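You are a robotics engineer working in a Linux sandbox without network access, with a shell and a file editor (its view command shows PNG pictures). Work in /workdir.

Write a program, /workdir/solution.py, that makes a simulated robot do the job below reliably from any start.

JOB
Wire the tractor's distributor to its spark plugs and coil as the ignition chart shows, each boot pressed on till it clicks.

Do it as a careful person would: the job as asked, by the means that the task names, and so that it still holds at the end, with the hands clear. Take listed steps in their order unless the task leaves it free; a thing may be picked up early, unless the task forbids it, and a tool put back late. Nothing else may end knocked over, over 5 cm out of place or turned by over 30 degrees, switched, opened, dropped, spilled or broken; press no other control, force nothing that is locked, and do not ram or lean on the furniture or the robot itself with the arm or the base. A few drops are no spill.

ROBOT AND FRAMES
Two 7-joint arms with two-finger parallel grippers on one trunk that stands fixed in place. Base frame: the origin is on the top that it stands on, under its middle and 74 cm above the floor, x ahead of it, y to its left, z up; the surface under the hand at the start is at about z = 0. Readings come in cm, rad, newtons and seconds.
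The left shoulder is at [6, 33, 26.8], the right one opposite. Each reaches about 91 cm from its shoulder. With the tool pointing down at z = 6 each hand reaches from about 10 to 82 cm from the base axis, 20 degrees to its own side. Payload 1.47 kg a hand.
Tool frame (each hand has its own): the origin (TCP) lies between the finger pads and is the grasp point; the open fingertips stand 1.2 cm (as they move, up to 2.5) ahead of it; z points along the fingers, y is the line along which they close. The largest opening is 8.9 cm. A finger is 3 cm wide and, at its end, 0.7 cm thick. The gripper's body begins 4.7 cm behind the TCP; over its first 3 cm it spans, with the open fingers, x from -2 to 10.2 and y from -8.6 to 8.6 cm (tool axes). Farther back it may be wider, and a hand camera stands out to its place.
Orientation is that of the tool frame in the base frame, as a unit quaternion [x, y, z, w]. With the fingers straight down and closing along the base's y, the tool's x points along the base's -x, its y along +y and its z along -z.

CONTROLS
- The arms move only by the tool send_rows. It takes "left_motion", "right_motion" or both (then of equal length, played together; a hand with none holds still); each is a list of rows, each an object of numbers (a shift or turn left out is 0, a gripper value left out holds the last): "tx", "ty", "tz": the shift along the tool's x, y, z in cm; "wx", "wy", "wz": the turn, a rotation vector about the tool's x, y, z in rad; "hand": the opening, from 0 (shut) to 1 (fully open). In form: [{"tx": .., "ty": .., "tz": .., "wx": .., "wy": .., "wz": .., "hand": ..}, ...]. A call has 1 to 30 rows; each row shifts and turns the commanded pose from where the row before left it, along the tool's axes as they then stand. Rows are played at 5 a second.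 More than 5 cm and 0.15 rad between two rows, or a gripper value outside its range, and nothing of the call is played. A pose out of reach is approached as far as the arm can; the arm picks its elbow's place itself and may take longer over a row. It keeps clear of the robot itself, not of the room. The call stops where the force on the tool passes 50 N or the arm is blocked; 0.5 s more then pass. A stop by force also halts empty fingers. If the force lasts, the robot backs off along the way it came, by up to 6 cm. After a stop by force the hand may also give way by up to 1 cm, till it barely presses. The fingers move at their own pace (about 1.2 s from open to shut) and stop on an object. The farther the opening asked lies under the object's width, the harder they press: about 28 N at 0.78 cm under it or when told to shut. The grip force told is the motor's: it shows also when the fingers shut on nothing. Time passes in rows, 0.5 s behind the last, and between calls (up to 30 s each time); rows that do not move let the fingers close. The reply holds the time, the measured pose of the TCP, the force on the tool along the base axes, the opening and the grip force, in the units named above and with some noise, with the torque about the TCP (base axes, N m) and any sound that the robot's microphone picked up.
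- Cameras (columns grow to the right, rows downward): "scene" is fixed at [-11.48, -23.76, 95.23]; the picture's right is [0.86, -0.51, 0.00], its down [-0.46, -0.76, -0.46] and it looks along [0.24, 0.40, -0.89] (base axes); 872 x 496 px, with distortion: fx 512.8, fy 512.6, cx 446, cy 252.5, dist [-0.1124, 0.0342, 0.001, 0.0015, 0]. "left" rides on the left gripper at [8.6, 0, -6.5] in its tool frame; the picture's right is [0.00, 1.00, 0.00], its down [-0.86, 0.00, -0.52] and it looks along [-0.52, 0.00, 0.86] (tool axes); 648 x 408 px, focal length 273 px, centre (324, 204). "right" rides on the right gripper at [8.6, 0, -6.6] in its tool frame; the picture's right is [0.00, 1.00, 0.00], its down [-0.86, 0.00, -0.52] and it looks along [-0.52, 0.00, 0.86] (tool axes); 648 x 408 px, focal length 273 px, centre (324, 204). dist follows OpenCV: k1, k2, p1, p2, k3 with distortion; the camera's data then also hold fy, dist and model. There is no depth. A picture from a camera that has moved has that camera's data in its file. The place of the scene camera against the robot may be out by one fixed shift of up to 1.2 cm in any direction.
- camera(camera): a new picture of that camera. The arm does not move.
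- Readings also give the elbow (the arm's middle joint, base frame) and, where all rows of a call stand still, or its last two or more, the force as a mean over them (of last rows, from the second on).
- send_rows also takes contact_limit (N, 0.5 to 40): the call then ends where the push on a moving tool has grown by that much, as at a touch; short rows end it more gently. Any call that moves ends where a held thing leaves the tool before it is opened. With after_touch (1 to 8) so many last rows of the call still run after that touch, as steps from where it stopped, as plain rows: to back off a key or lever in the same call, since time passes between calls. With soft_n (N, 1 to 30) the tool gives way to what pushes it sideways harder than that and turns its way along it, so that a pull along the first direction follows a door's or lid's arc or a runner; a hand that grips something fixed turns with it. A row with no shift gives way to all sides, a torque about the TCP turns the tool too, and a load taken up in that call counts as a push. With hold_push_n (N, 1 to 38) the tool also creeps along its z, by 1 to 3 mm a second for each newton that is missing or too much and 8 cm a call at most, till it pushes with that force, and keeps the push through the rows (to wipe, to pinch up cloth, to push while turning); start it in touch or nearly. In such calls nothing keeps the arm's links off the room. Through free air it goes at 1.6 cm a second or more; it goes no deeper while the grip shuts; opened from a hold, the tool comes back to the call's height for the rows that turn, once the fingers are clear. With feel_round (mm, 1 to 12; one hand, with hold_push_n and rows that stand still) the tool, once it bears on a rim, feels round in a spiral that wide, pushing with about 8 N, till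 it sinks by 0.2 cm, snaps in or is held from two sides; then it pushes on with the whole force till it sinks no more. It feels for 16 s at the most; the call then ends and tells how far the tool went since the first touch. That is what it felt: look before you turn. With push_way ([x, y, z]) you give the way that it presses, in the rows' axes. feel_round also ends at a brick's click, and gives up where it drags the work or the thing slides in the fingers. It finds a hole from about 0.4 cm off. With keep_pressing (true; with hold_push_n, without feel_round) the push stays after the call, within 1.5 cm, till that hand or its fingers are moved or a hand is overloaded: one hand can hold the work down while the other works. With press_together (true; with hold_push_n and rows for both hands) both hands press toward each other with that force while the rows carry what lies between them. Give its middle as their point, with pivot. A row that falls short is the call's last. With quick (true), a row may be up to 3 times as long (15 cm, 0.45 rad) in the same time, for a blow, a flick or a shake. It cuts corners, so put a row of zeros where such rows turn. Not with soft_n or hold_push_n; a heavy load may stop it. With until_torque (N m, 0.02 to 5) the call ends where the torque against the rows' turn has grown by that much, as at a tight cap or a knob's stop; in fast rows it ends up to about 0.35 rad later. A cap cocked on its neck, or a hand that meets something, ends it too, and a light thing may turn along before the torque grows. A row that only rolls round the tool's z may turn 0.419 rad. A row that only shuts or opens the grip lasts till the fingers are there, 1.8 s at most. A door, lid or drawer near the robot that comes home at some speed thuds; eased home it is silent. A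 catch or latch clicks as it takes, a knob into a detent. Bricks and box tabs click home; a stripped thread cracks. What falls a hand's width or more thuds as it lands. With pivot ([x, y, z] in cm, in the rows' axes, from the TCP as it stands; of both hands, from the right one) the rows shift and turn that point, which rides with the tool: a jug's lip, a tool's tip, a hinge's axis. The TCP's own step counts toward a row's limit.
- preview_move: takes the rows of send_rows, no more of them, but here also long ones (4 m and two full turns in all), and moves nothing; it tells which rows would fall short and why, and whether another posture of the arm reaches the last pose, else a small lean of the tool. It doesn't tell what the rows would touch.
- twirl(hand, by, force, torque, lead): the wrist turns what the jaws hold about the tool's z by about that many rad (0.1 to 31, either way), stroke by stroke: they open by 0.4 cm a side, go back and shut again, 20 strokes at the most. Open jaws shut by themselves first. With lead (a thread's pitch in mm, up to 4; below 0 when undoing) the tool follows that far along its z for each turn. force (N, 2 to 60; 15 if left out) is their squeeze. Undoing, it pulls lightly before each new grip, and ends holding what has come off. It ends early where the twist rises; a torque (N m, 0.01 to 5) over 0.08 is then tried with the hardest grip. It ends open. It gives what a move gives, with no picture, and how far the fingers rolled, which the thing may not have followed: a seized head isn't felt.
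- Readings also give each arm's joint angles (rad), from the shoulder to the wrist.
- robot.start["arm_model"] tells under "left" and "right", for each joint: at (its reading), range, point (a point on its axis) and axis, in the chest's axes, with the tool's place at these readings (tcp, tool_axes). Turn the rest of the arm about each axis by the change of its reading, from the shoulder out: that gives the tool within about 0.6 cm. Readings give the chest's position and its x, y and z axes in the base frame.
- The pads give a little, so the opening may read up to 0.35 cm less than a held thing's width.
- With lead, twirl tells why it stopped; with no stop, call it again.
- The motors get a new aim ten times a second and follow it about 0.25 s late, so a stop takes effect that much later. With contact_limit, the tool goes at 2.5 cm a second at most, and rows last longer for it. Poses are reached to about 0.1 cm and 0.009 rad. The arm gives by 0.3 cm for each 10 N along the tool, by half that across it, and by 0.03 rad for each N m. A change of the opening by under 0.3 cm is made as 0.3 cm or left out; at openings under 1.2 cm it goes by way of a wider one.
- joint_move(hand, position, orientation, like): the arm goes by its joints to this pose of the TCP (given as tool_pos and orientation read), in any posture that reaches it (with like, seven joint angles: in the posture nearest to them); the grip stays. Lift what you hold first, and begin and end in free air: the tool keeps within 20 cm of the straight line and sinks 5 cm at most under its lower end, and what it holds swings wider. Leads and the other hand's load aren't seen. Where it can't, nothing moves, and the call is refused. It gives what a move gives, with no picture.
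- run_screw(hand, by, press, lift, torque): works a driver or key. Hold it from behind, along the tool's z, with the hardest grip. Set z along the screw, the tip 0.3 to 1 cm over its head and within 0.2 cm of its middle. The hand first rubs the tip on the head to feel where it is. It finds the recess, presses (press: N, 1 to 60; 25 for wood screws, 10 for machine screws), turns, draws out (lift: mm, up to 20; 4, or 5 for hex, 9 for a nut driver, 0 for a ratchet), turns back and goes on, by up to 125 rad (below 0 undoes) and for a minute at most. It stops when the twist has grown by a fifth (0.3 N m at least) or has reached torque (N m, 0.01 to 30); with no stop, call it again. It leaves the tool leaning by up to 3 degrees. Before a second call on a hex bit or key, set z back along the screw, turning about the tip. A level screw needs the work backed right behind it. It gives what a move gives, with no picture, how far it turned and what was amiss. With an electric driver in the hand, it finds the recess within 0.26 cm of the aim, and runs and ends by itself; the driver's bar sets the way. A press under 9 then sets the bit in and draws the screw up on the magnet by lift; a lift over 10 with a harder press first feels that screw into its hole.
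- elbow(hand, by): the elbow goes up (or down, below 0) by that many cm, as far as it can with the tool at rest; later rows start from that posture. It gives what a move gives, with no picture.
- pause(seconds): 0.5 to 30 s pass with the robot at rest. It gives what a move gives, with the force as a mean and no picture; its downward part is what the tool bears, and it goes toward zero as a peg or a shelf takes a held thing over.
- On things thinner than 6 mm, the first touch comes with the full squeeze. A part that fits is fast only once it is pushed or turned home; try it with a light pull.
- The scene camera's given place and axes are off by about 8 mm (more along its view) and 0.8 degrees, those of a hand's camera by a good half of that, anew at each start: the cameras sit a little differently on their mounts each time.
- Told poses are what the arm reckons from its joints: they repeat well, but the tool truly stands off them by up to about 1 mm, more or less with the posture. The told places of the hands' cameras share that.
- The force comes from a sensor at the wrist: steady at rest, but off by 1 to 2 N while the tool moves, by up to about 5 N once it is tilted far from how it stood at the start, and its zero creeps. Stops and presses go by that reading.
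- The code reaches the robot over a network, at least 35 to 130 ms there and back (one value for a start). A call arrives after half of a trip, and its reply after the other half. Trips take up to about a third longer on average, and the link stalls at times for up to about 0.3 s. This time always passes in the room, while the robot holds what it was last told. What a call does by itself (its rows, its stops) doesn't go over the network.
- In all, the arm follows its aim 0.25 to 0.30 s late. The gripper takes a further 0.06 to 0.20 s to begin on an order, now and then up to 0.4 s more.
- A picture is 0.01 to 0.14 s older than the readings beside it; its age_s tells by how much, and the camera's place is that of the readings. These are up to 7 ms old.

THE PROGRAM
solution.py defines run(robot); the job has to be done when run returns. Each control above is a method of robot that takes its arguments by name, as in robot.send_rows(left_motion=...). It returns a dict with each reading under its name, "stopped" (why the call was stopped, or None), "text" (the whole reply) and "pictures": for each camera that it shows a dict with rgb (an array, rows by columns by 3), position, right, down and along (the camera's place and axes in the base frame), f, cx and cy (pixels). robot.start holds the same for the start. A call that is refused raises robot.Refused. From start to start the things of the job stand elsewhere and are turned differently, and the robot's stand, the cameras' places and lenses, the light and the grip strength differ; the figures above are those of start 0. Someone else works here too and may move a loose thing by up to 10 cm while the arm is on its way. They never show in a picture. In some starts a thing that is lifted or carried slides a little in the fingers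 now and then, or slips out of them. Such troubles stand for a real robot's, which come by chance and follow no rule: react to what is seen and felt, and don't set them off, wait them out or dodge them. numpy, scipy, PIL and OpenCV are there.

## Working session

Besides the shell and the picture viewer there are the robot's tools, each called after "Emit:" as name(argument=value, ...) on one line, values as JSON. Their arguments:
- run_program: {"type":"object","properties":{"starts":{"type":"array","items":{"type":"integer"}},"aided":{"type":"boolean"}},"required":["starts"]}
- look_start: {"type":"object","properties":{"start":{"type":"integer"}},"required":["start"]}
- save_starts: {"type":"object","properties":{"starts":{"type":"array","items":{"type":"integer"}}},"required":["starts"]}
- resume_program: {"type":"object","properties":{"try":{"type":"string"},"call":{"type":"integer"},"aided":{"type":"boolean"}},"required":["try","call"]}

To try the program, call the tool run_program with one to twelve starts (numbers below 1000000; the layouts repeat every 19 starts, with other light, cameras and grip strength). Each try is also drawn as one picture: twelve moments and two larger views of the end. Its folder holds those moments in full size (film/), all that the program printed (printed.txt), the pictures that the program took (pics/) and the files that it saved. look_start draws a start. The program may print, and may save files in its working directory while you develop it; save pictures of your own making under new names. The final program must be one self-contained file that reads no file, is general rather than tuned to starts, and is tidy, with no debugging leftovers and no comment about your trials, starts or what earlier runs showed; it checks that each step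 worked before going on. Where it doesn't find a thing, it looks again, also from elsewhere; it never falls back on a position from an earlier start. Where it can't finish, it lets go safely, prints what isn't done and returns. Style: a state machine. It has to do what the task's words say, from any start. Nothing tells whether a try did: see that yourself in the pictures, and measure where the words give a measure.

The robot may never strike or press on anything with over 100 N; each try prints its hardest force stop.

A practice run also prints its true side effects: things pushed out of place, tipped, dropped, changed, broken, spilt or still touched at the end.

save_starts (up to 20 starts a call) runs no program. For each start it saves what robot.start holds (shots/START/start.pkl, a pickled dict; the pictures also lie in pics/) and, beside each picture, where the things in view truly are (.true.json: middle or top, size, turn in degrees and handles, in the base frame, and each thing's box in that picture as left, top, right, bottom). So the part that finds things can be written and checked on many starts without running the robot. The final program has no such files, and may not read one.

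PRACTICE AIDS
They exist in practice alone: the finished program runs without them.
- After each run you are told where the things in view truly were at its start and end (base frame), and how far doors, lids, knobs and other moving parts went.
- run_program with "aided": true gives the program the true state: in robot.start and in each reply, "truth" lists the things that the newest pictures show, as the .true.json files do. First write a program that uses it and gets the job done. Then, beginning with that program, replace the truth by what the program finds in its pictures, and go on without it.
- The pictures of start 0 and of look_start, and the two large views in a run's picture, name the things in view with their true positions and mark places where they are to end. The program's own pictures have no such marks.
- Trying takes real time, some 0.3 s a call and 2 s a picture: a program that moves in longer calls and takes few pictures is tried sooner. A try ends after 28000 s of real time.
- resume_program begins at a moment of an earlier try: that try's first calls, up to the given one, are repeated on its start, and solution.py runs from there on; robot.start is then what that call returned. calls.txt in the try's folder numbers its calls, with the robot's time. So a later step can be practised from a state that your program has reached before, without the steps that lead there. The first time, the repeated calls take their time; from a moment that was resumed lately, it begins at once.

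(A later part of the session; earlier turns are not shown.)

View /workdir/v/sc8.png

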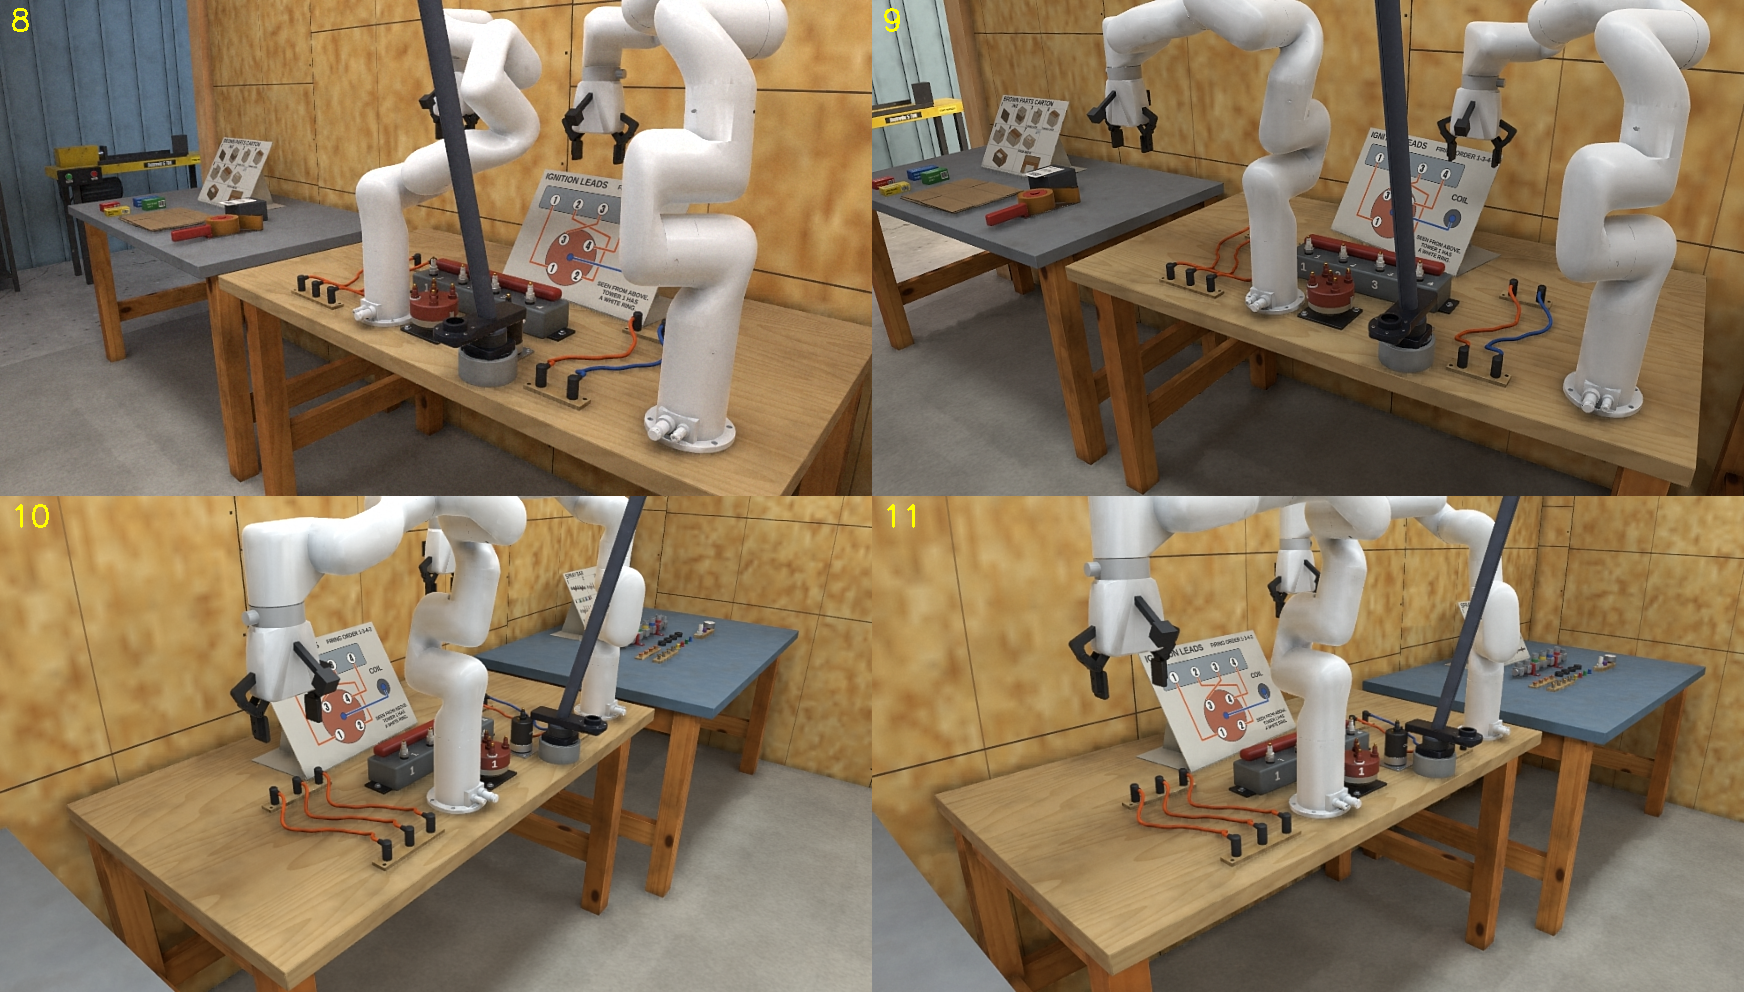

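View /workdir/v/sc12.png

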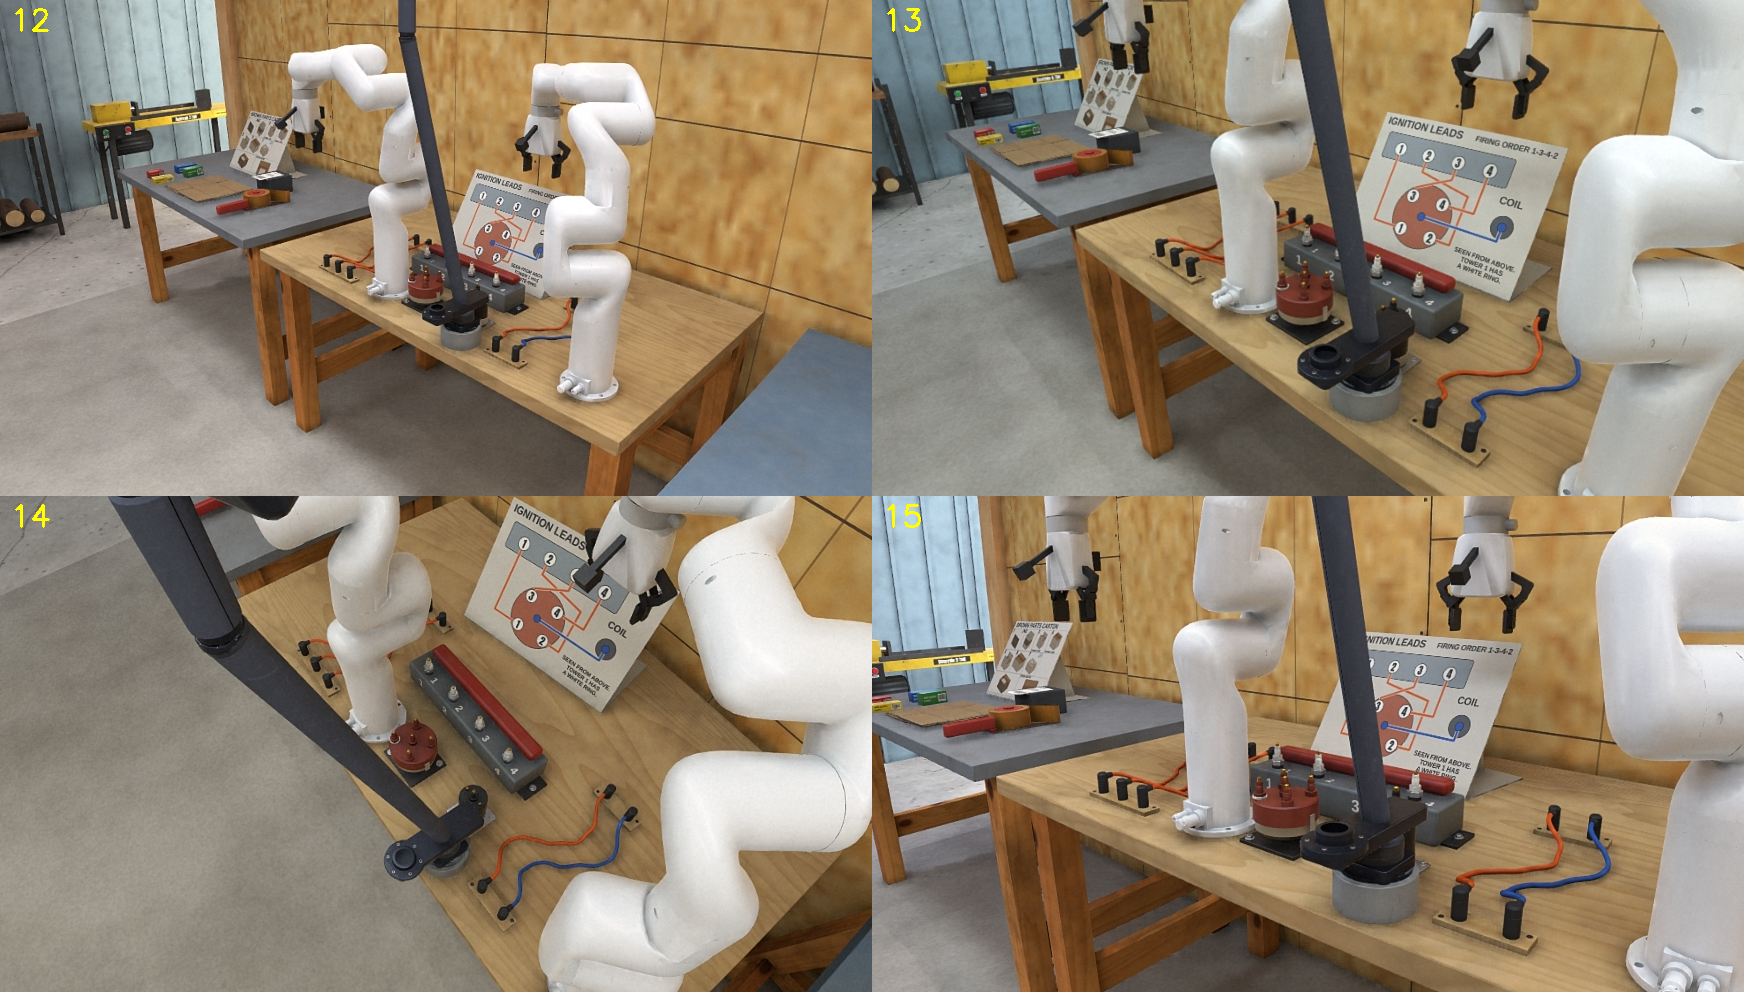

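View /workdir/v/sc16.png

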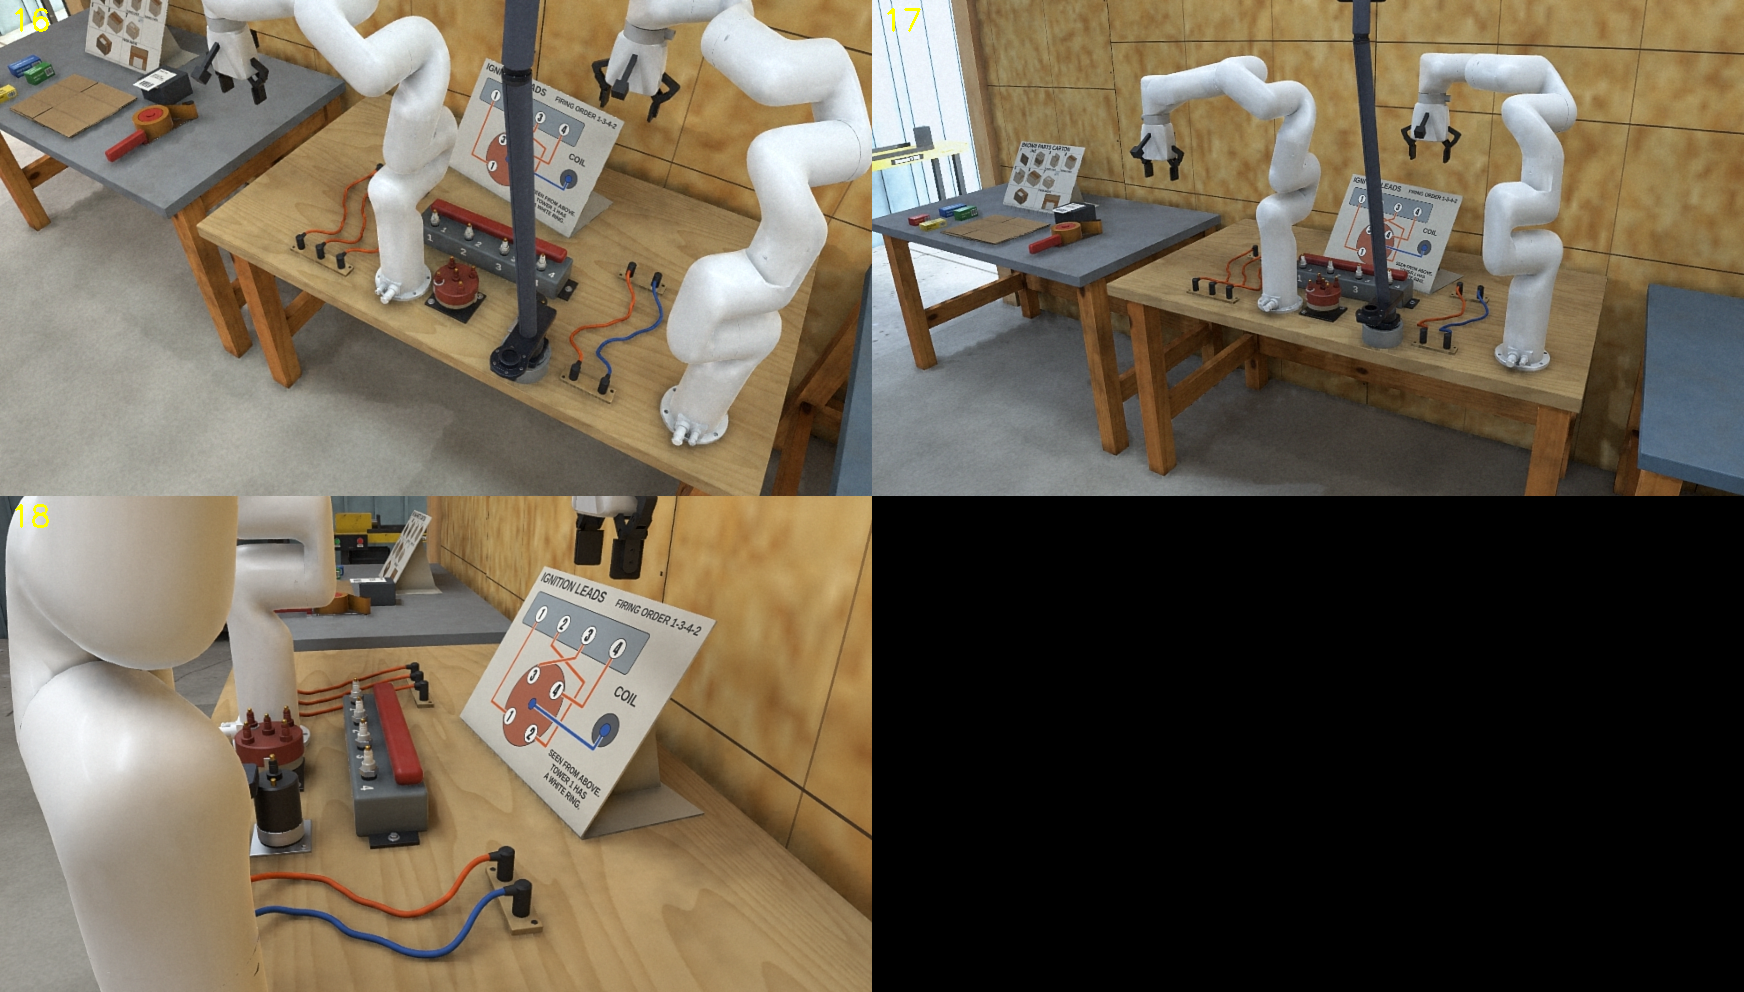

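```bash
cd /workdir; cat > tri0.py <<'E'
import pickle,numpy as np,cv2
def ray(p,u,v):
    K=np.array([[p['f'],0,p['cx']],[0,p.get('fy',p['f']),p['cy']],[0,0,1]])
    d=p.get('dist',np.zeros(5))
    x,y=cv2.undistortPoints(np.array([[[u,v]]],float),K,np.array(d,float))[0,0]
    r=p['right']*x+p['down']*y+p['along']; return p['position'],r/np.linalg.norm(r)
def tri(rs):
    A=np.zeros((3,3));b=np.zeros(3)
    for o,d in rs:
        M=np.eye(3)-np.outer(d,d);A+=M;b+=M@o
    x=np.linalg.solve(A,b);return x,[round(float(np.linalg.norm(np.cross(x-o,d))),1) for o,d in rs]
S=[pickle.load(open(f'shots/{i}/start.pkl','rb'))['pictures']['scene'] for i in range(19)]
pts={'dc':{0:(412,251),2:(381,293),18:(268,218),14:(412,242),15:(413,277)},
'coil':{0:(467,309),2:(487,312),18:(273,259),7:(578,229)},
'p1':{0:(436,170),2:(343,194),18:(356,182),7:(411,258)},
'p4':{0:(509,270),2:(492,246),18:(368,252),15:(546,279)},
}
for k,d in pts.items(): print(k,tri([ray(S[i],*uv) for i,uv in d.items()]))
E
python3 tri0.py; python3 -c "
import cv2,numpy as np
a=cv2.imread('shots/18/pics/000_scene.png')[150:480,200:560]
cv2.imwrite('v/a.png',cv2.resize(a,None,fx=3,fy=3,interpolation=cv2.INTER_CUBIC))"
```

```text
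dc (array([ 5.61501151, 18.95489267, 11.80890315]), [1.8, 0.7, 0.7, 1.2, 0.3])
coil (array([ 8.34148935,  3.61720531, 11.07861814]), [1.2, 1.0, 1.8, 1.2])
p1 (array([18.96021494, 33.53910214, 10.05143257]), [1.7, 0.6, 1.8, 1.1])
p4 (array([18.87743457,  5.93144817, 11.1579737 ]), [1.1, 1.3, 0.9, 0.2])
```

View /workdir/v/a.png

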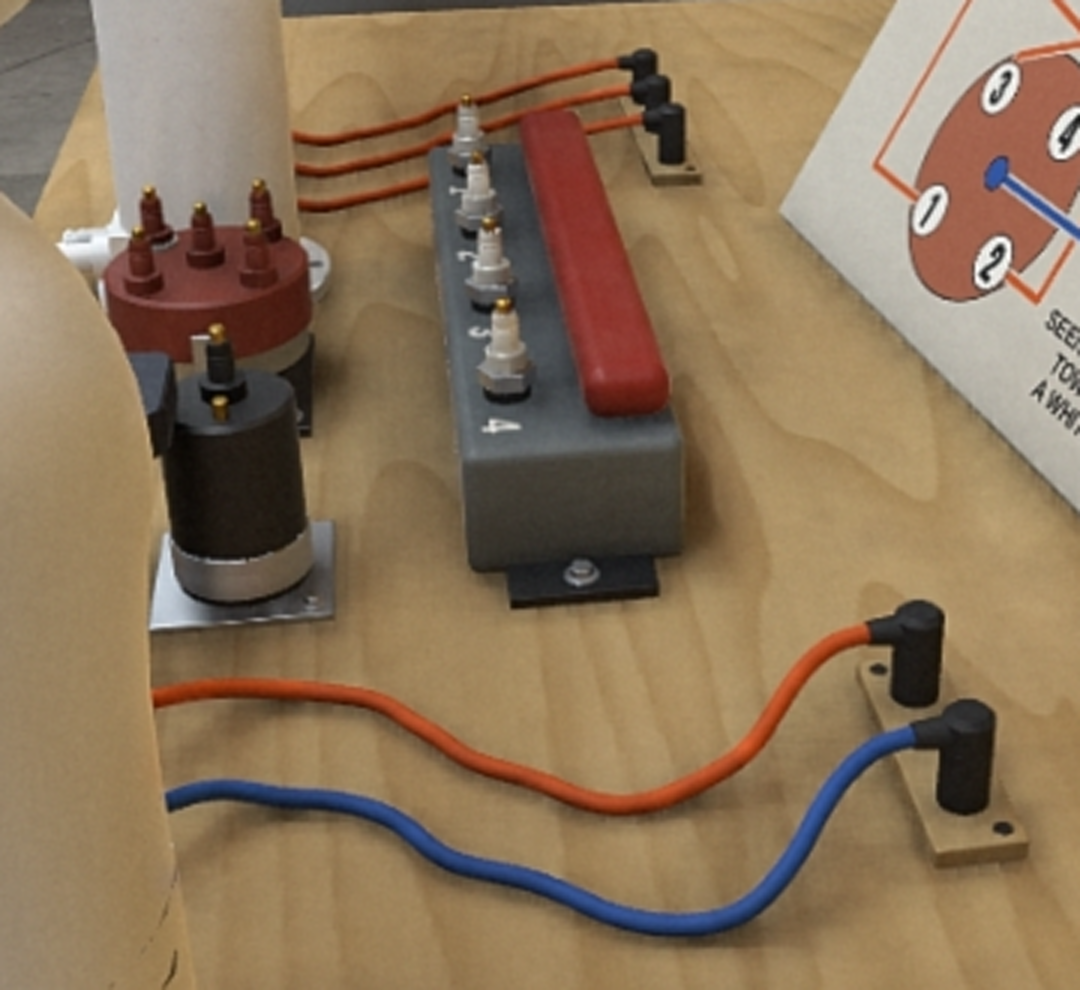

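```bash
mkdir -p /workdir/dev; cd /workdir; cat > dev/lib0.py <<'E'
import math, pickle
import numpy as np
from scipy.spatial.transform import Rotation as Rot

def down(yaw, tilt=0.0):
    return (Rot.from_euler('z', yaw, degrees=True) * Rot.from_euler('y', 180 + tilt, degrees=True)).as_matrix()

class Arm:
    def __init__(s, robot, side):
        s.r, s.side = robot, side
        s.take(robot.start)
    def take(s, rep):
        s.rep = rep
        s.p = np.array(rep[s.side + '_tool_pos'], float)
        s.R = Rot.from_quat(rep[s.side + '_orientation']).as_matrix()
    def rows(s, p, R, step=4.0, turn=0.13, n=None, p0=None, R0=None):
        p0 = s.p if p0 is None else p0; R0 = s.R if R0 is None else R0
        p = np.array(p, float)
        w = Rot.from_matrix(R0.T @ R).as_rotvec()
        n = n or max(1, math.ceil(np.linalg.norm(p - p0) / step), math.ceil(np.linalg.norm(w) / turn))
        out = []
        for i in range(n):
            Ri = R0 @ Rot.from_rotvec(w * i / n).as_matrix()
            t = Ri.T @ (p - p0) / n
            out.append(dict(tx=t[0], ty=t[1], tz=t[2], wx=w[0] / n, wy=w[1] / n, wz=w[2] / n))
        return [{k: float(v) for k, v in r.items()} for r in out]
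    def send(s, rows, **kw):
        for i in range(0, len(rows), 30):
            rep = s.r.send_rows(**{s.side + '_motion': rows[i:i + 30]}, **kw)
            s.take(rep)
            if rep['stopped']:
                print('STOP', rep['stopped']); break
        return rep
    def go(s, p, R=None, hand=None, step=4.0, **kw):
        R = s.R if R is None else R
        rows = s.rows(p, R, step)
        if hand is not None: rows[0]['hand'] = hand
        rep = s.send(rows, **kw)
        print(s.side, 'go', np.round(p, 2), '->', s.p, 'rot err %.3f' % Rot.from_matrix(s.R.T @ R).magnitude(), rep[s.side + '_joint angles'], rep[s.side + '_wrist_force'])
        return rep
    def jmove(s, p, R, **kw):
        rep = s.r.joint_move(hand=s.side, position=[float(v) for v in p], orientation=[float(v) for v in Rot.from_matrix(R).as_quat()], **kw)
        s.take(rep)
        print(s.side, 'jmove', np.round(p, 2), '->', s.p, rep[s.side + '_joint angles'], rep['stopped'])
        return rep
    def preview(s, *poses):
        rows = []; p0, R0 = s.p, s.R
        for p, R in poses:
            rows += s.rows(p, R, n=1, p0=p0, R0=R0); p0, R0 = np.array(p, float), R
        return s.r.preview_move(**{s.side + '_motion': rows})
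    def pic(s):
        return s.r.camera(camera=s.side)['pictures'][s.side]
E
cat > dev/e1.py <<'E'
def run(robot):
    L, R = Arm(robot, 'left'), Arm(robot, 'right')
    rep = R.go([30, 3, 36], down(0))
    print(rep['text']); print(rep.keys(), rep.get('pictures', {}).keys())
    for p, y in [([25, 12, 30], 0), ([22, 20, 24], 0), ([22, 12, 22], -60), ([20, 14, 22], -120), ([16, 14, 24], -180), ([14, 8, 22], -180), ([12, 19, 20], -180), ([14, 16, 20], -220)]:
        pv = R.preview((p, down(y)))
        print(pv['text'])
        R.go(p, down(y)); R.pic()
    rep = robot.camera(camera='scene'); print(rep['text'])
    for p, y in [([10, 62, 20], 0), ([6, 58, 14], -90), ([30, 56, 14], 0)]:
        print(L.preview((p, down(y)))['text'])
        L.go(p, down(y)); L.pic()
E
cat dev/lib0.py dev/e1.py > solution.py
```

```text
(no output)
```

Emit:
run_program(starts=[0], aided=true)

```text
start 0: the program ran to its end; ended at 25 s after 35 calls; force stops 0; side effects: none; picture: runs/002_start0/film.png
truly, at the start (base frame, cm): orange ignition lead middle [17.5, 59.0, 1.5]; orange lead boot middle [2.0, 59.0, 2.7], turned 0.0 degrees; orange lead boot middle [33.0, 59.0, 2.7], turned 180.0 degrees; orange ignition lead middle [17.5, 53.0, 1.5]; orange lead boot middle [2.0, 53.0, 2.7], turned 0.0 degrees; orange lead boot middle [33.0, 53.0, 2.7], turned 180.0 degrees; orange ignition lead middle [17.5, 47.0, 1.5]; orange lead boot middle [2.0, 47.0, 2.7], turned 0.0 degrees; orange lead boot middle [33.0, 47.0, 2.7], turned 180.0 degrees; orange ignition lead middle [17.5, -10.0, 1.5]; orange lead boot middle [2.0, -10.0, 2.7], turned 0.0 degrees; orange lead boot middle [33.0, -10.0, 2.7], turned -180.0 degrees; blue ignition lead middle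 [17.5, -16.0, 1.5]; blue lead boot middle [2.0, -16.0, 2.7], turned 0.0 degrees; blue lead boot middle [33.0, -16.0, 2.7], turned -180.0 degrees; ignition chart middle [51.2, 26.6, 13.3], turned -80.0 degrees
truly, at the end (base frame, cm): orange ignition lead middle [17.5, 59.0, 1.5]; orange lead boot middle [2.0, 59.0, 2.7], turned 0.0 degrees; orange lead boot middle [33.0, 59.0, 2.7], turned 180.0 degrees; orange ignition lead middle [17.5, 53.0, 1.5]; orange lead boot middle [2.0, 53.0, 2.7], turned 0.0 degrees; orange lead boot middle [33.0, 53.0, 2.7], turned 180.0 degrees; orange ignition lead middle [17.5, 47.0, 1.5]; orange lead boot middle [2.0, 47.0, 2.7], turned 0.0 degrees; orange ignition lead middle [17.5, -10.0, 1.5]; orange lead boot middle [2.0, -10.0, 2.7], turned 0.0 degrees; orange lead boot middle [33.0, -10.0, 2.7], turned -180.0 degrees; blue ignition lead middle [17.5, -16.0, 1.5]; blue lead boot middle [2.0, -16.0, 2.7], turned 0.0 degrees; blue lead boot middle [33.0, -16.0, 2.7], turned -180.0 degrees; ignition chart middle [51.2, 26.6, 13.3], turned -80.0 degrees
 'left_wrist_force', 'left_wrist_torque', 'left_width', 'left_gripper_force', 'left_joint angles', 'left_elbow', 'right_tool_pos', 'right_orientation', 'right_wrist_force', 'right_wrist_torque', 'right_width', 'right_gripper_force', 'right_joint angles', 'right_elbow', "right joints allow a turn about the tool's z of", 'chest position', 'chest axes', 'truth', 'pictures']) dict_keys([])
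every row is in reach
right go [25 12 30] -> [25.01 12.21 30.11] rot err 0.003 [0.897, 0.038, 0.283, 1.787, -0.012, 1.318, -1.958] [-0.2, 0.6, 0.1]
every row is in reach
right go [22 20 24] -> [22.03 19.85 24.06] rot err 0.009 [0.979, 0.281, 0.339, 1.669, -0.093, 1.206, -1.805] [-0.1, -0.5, -0.1]
every row is in reach
right go [22 12 22] -> [21.99 12.06 22.  ] rot err 0.003 [0.965, 0.038, 0.269, 2.021, -0.012, 1.084, -0.857] [0.4, 0.0, -0.1]
every row is in reach
right go [20 14 22] -> [19.92 14.04 22.  ] rot err 0.003 [1.007, 0.082, 0.283, 1.972, -0.024, 1.093, 0.257] [0.1, -0.1, -0.1]
every row is in reach
right go [16 14 24] -> [16.01 14.03 23.88] rot err 0.007 [1.054, 0.03, 0.311, 1.977, -0.01, 1.133, 1.374] [-0.1, 0.0, -0.3]
every row is in reach
right go [14  8 22] -> [14.11  7.91 22.05] rot err 0.006 [1.126, -0.168, 0.237, 2.239, 0.047, 1.066, 1.332] [0.1, 0.2, -0.1]
right hand would fall short: row 1 (row 1: the arm would meet the other arm; short by 1.9 cm and 0.0 rad; no clear posture reaches the last pose from here; it does with the tool turned by [0.262, 0.0, 0.0] rad about the base axes)
right go [12 19 20] -> [12.3  17.17 20.3 ] rot err 0.010 [1.157, 0.154, 0.307, 1.936, -0.058, 1.068, 1.485] [-0.1, 0.0, 0.2]
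every row is in reach
right go [14 16 20] -> [13.99 16.   20.06] rot err 0.005 [1.161, 0.117, 0.257, 1.988, -0.033, 1.038, 2.136] [0.1, 0.4, -0.3]
taken
every row is in reach
left go [10 62 20] -> [ 9.93 61.99 19.99] rot err 0.002 [-2.637, -1.131, 0.935, 2.587, 0.819, 1.491, 0.944] [-0.3, 0.4, -0.1]
left hand would fall short: row 1 (row 1: the arm would meet the other arm; short by 2.3 cm and 0.436 rad; another posture of the arm reaches the last pose)
left go [ 6 58 14] -> [ 7.16 59.11 15.7 ] rot err 0.446 [-2.616, -1.192, 0.963, 2.756, 0.881, 1.429, -0.283] [-0.2, 0.4, 0.0]
left hand would fall short: row 1 (row 1: the arm would meet the other arm; short by 23.1 cm and 1.117 rad; another posture of the arm reaches the last pose)
left go [30 56 14] -> [ 7.18 59.13 15.73] rot err 1.124 [-2.616, -1.192, 0.963, 2.754, 0.88, 1.429, -0.281] [-0.1, 0.3, -0.2]
```

```bash
cd /workdir; ls -R runs/002_start0 | head -80; head -40 runs/002_start0/printed.txt; cat runs/002_start0/calls.txt | head -50
```

```text
runs/002_start0:
calls.txt
film
film.png
pics
printed.txt
solution.py

runs/002_start0/film:
00_0s.png
01_0s.png
02_8s.png
03_8s.png
04_13s.png
05_13s.png
06_18s.png
07_18s.png
08_24s.png
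09_24s.png
10_25s.png
11_25s.png

runs/002_start0/pics:
000_left.json
000_left.png
000_right.json
000_right.png
000_scene.json
000_scene.png
004_right.json
004_right.png
007_right.json
007_right.png
011_right.json
011_right.png
014_right.json
014_right.png
018_right.json
018_right.png
021_right.json
021_right.png
024_right.json
024_right.png
027_right.json
027_right.png
028_scene.json
028_scene.png
031_left.json
031_left.png
035_left.json
035_left.png
038_left.json
038_left.png
right go [30  3 36] -> [29.96  2.9  35.95] rot err 0.002 [0.81, -0.157, 0.157, 1.833, 0.023, 1.463, -2.178] [-0.2, 0.0, -0.4]
time: 1.2
left_tool_pos: [6.85, 73.04, 38.12]
left_orientation: [0.0, 1.0, 0.0, 0.0]
left_wrist_force: [0.1, -0.1, 0.0]
left_wrist_torque: [0.01, 0.01, 0.0]
left_width: 8.87
left_gripper_force: 0.0
left_joint angles: [-1.511, -0.248, -0.031, 1.861, -0.007, 1.529, 1.599]
left_elbow: [5.7, 30.9, 56.49]
right_tool_pos: [29.96, 2.9, 35.95]
right_orientation: [0.0, 1.0, 0.0, 0.001]
right_wrist_force: [-0.2, 0.0, -0.4]
right_wrist_torque: [0.0, -0.04, -0.01]
right_width: 8.87
right_gripper_force: 0.1
right_joint angles: [0.81, -0.157, 0.157, 1.833, 0.023, 1.463, -2.178]
right_elbow: [5.8, -32.09, 56.63]
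right joints allow a turn about the tool's z of: [5.236, -0.873]
chest position: [-0.01, 0.01, 26.8]
chest axes: [[1.0, 0.0, 0.0], [0.0, 1.0, 0.0], [0.0, 0.0, 1.0]]
dict_keys(['stopped', 'text', 'time', 'left_tool_pos', 'left_orientation', 'left_wrist_force', 'left_wrist_torque', 'left_width', 'left_gripper_force', 'left_joint angles', 'left_elbow', 'right_tool_pos', 'right_orientation', 'right_wrist_force', 'right_wrist_torque', 'right_width', 'right_gripper_force', 'right_joint angles', 'right_elbow', "right joints allow a turn about the tool's z of", 'chest position', 'chest axes', 'truth', 'pictures']) dict_keys([])
every row is in reach
right go [25 12 30] -> [25.01 12.21 30.11] rot err 0.003 [0.897, 0.038, 0.283, 1.787, -0.012, 1.318, -1.958] [-0.2, 0.6, 0.1]
every row is in reach
right go [22 20 24] -> [22.03 19.85 24.06] rot err 0.009 [0.979, 0.281, 0.339, 1.669, -0.093, 1.206, -1.805] [-0.1, -0.5, -0.1]
every row is in reach
right go [22 12 22] -> [21.99 12.06 22.  ] rot err 0.003 [0.965, 0.038, 0.269, 2.021, -0.012, 1.084, -0.857] [0.4, 0.0, -0.1]
every row is in reach
right go [20 14 22] -> [19.92 14.04 22.  ] rot err 0.003 [1.007, 0.082, 0.283, 1.972, -0.024, 1.093, 0.257] [0.1, -0.1, -0.1]
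every row is in reach
right go [16 14 24] -> [16.01 14.03 23.88] rot err 0.007 [1.054, 0.03, 0.311, 1.977, -0.01, 1.133, 1.374] [-0.1, 0.0, -0.3]
every row is in reach
right go [14  8 22] -> [14.11  7.91 22.05] rot err 0.006 [1.126, -0.168, 0.237, 2.239, 0.047, 1.066, 1.332] [0.1, 0.2, -0.1]
right hand would fall short: row 1 (row 1: the arm would meet the other arm; short by 1.9 cm and 0.0 rad; no clear posture reaches the last pose from here; it does with the tool turned by [0.262, 0.0, 0.0] rad about the base axes)
right go [12 19 20] -> [12.3  17.17 20.3 ] rot err 0.010 [1.157, 0.154, 0.307, 1.936, -0.058, 1.068, 1.485] [-0.1, 0.0, 0.2]
every row is in reach
right go [14 16 20] -> [13.99 16.   20.06] rot err 0.005 [1.161, 0.117, 0.257, 1.988, -0.033, 1.038, 2.136] [0.1, 0.4, -0.3]
taken
every row is in reach
1 1.2 s send_rows
2 1.3 s preview_move
3 2.5 s send_rows
4 2.6 s camera
5 2.7 s preview_move
6 4.7 s send_rows
7 4.7 s camera
8 4.8 s preview_move
9 8.0 s send_rows
10 8.1 s camera
11 8.1 s preview_move
12 10.5 s send_rows
13 10.6 s camera
14 10.7 s preview_move
15 13.1 s send_rows
16 13.1 s camera
17 13.2 s preview_move
18 14.2 s send_rows
19 14.3 s camera
20 14.3 s preview_move
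21 15.7 s send_rows
22 15.8 s camera
23 15.9 s preview_move
24 17.7 s send_rows
25 17.7 s camera
26 17.8 s camera
27 17.9 s preview_move
28 21.3 s send_rows
29 21.4 s camera
30 21.5 s preview_move
31 24.1 s send_rows
32 24.1 s camera
33 24.2 s preview_move
34 25.0 s send_rows
35 25.1 s camera
```

View /workdir/runs/002_start0/film.png

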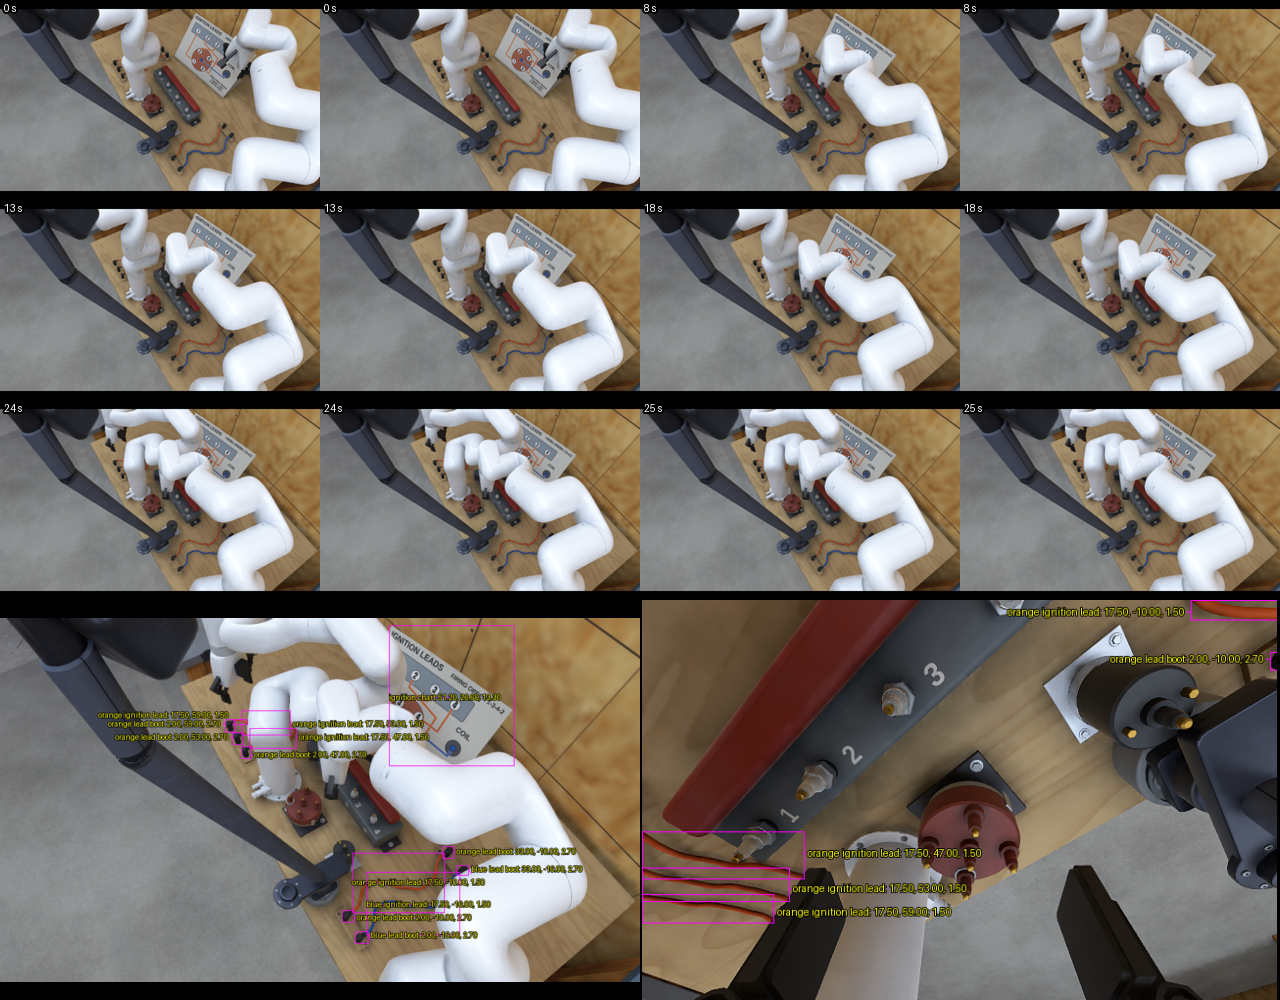

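```bash
cd /workdir; cat > dev/mont.py <<'E'
import sys,cv2,numpy as np,os
def mont(files,out,cols=2,scale=1.0):
    ims=[]
    for f in files:
        im=cv2.imread(f) if isinstance(f,str) else f
        im=cv2.resize(im,None,fx=scale,fy=scale,interpolation=cv2.INTER_CUBIC if scale>1 else cv2.INTER_AREA)
        if isinstance(f,str): cv2.putText(im,os.path.basename(f)[:-4],(5,18),0,0.6,(0,255,255),2)
        ims.append(im)
    h=max(i.shape[0] for i in ims);w=max(i.shape[1] for i in ims)
    ims=[np.pad(i,((0,h-i.shape[0]),(0,w-i.shape[1]),(0,0))) for i in ims]
    while len(ims)%cols: ims.append(np.zeros_like(ims[0]))
    cv2.imwrite(out,np.vstack([np.hstack(ims[i:i+cols]) for i in range(0,len(ims),cols)]))
if __name__=='__main__':
    mont(sys.argv[4:],sys.argv[1],int(sys.argv[2]),float(sys.argv[3]))
E
P=runs/002_start0/pics; python3 dev/mont.py v/a.png 2 1.3 $P/014_right.png $P/018_right.png $P/021_right.png $P/024_right.png $P/007_right.png $P/035_left.png
```

```text
(no output)
```

View /workdir/v/a.png

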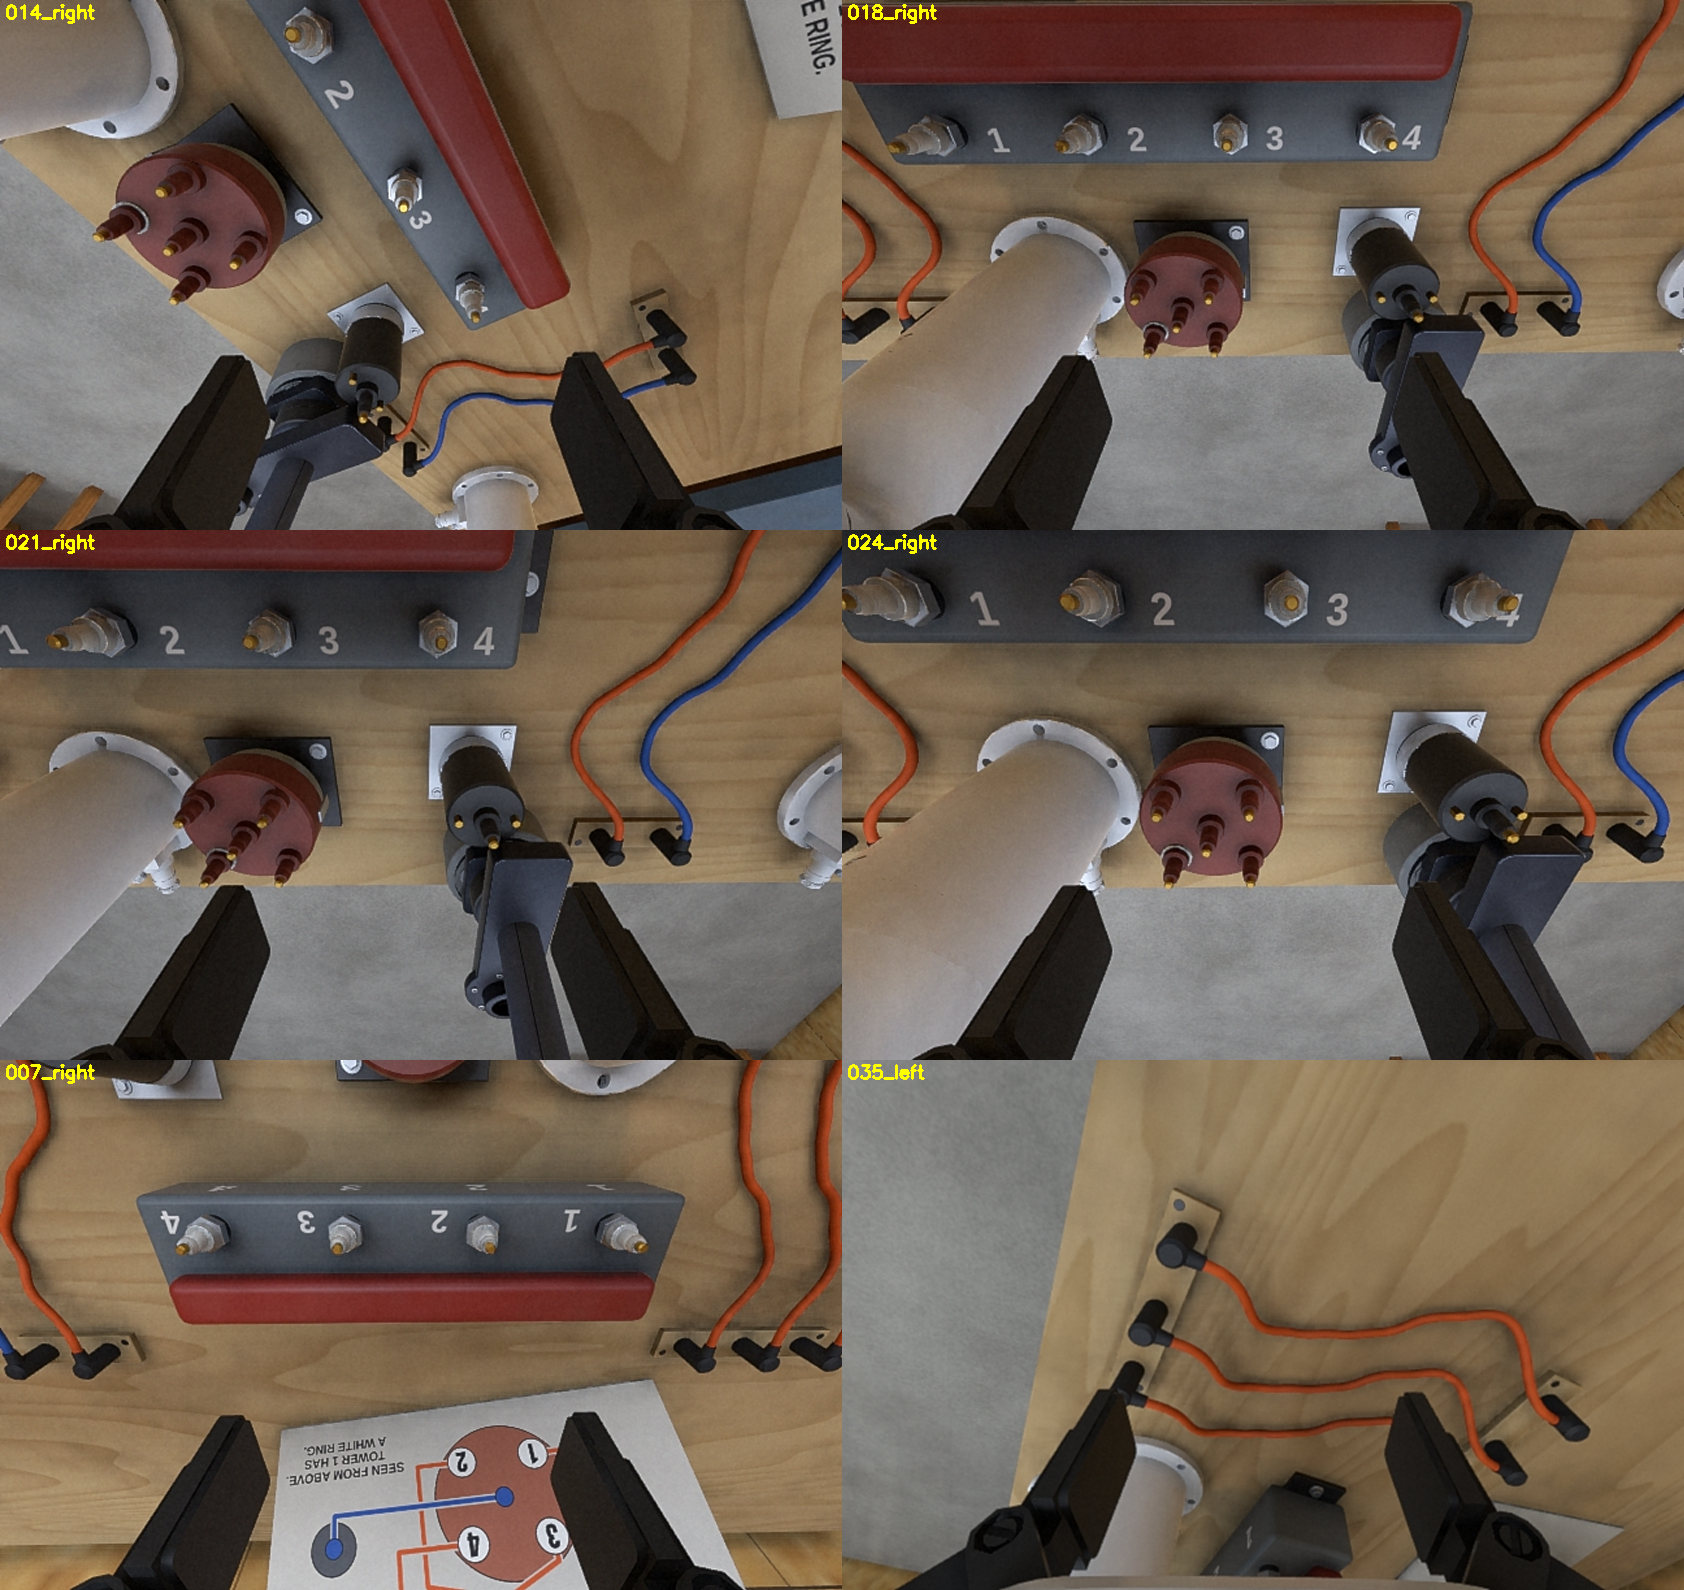

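```bash
cd /workdir; cat > dev/vis0.py <<'E'
import json,cv2,numpy as np
def load(path):
    p=json.load(open(path.replace('.png','.json')))
    for k in('position','right','down','along'): p[k]=np.array(p[k],float)
    p['rgb']=cv2.imread(path)[...,::-1].copy(); return p
def ray(p,u,v):
    if 'dist' in p:
        K=np.array([[p['f'],0,p['cx']],[0,p.get('fy',p['f']),p['cy']],[0,0,1]])
        x,y=cv2.undistortPoints(np.array([[[u,v]]],float),K,np.array(p['dist'],float))[0,0]
    else: x,y=(u-p['cx'])/p['f'],(v-p['cy'])/p['f']
    r=p['right']*x+p['down']*y+p['along']; return p['position'],r/np.linalg.norm(r)
def tri(rs):
    A=np.zeros((3,3));b=np.zeros(3)
    for o,d in rs:
        M=np.eye(3)-np.outer(d,d);A+=M;b+=M@o
    x=np.linalg.solve(A,b);return x.round(2),[round(float(np.linalg.norm(np.cross(x-o,d))),2) for o,d in rs]
def proj(p,X):
    d=np.asarray(X,float)-p['position']
    z=d@p['along']; return np.stack([p['cx']+p['f']*(d@p['right'])/z,p['cy']+p['f']*(d@p['down'])/z],-1)
E
python3 - <<'E'
import sys; sys.path.insert(0,'dev')
from vis0 import *
P='runs/002_start0/pics/'
pics={n:load(P+f'{n:03d}_right.png') for n in (14,18,21,24,7)}
off={14:(0,0),18:(842,0),21:(0,530),24:(842,530),7:(0,1060)}
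T={'t1':{14:(98,236),18:(1146,353),21:(205,883),24:(1168,883)},
't3':{14:(161,191),18:(1135,301),21:(179,824),24:(1156,816)},
't4':{14:(234,264),18:(1209,301),21:(262,824),24:(1248,816)},
't2':{14:(173,300),18:(1215,353),21:(282,883),24:(1250,883)},
'tc':{14:(168,251),18:(1176,329),21:(231,856),24:(1205,852)},
'coil':{14:(362,419),18:(1418,317),21:(493,845),24:(1513,838)},
'p1':{18:(894,147),24:(849,604),7:(641,1246)},
'p2':{14:(293,33),18:(1061,146),21:(53,642),24:(1068,603),7:(490,1248)},
'p3':{14:(403,205),18:(1226,145),21:(249,642),24:(1291,603),7:(337,1248)},
'p4':{14:(476,317),18:(1391,145),21:(441,642),24:(1511,603),7:(183,1248)},
'mastA':{18:(1424,317),21:(503,845),24:(1498,839)},
'mastB':{18:(1480,317),21:(569,845),24:(1578,839)},
'cover':{18:(1455,80),21:(510,568),7:(172,1275)},
}
for k,d in T.items():
    print(k,tri([ray(pics[n],(u-off[n][0])/1.3,(v-off[n][1])/1.3) for n,(u,v) in d.items()]))
E
```

```text
t1 (array([ 4.76, 22.87, 10.85]), [0.33, 0.18, 0.15, 0.15])
t3 (array([ 9.78, 22.84, 10.87]), [0.25, 0.08, 0.1, 0.15])
t4 (array([ 9.71, 17.78, 10.77]), [0.26, 0.06, 0.09, 0.16])
t2 (array([ 4.35, 17.75, 10.45]), [0.36, 0.15, 0.13, 0.17])
tc (array([ 7.28, 20.31, 10.93]), [0.27, 0.09, 0.11, 0.17])
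coil (array([ 9.04,  3.58, 11.88]), [0.32, 0.17, 0.07, 0.13])
p1 (array([20.13, 32.75, 11.47]), [0.49, 0.08, 0.54])
p2 (array([20.16, 24.34, 11.49]), [0.26, 0.28, 0.11, 0.17, 0.63])
p3 (array([20.13, 15.76, 11.2 ]), [0.3, 0.27, 0.14, 0.23, 0.66])
p4 (array([20.12,  6.98, 10.98]), [0.25, 0.22, 0.16, 0.23, 0.61])
mastA (array([6.99, 2.  , 9.18]), [0.27, 0.15, 0.15])
mastB (array([ 7.57, -2.08,  9.91]), [0.06, 0.07, 0.02])
cover (array([23.05,  3.41,  8.44]), [0.11, 0.3, 0.37])
```

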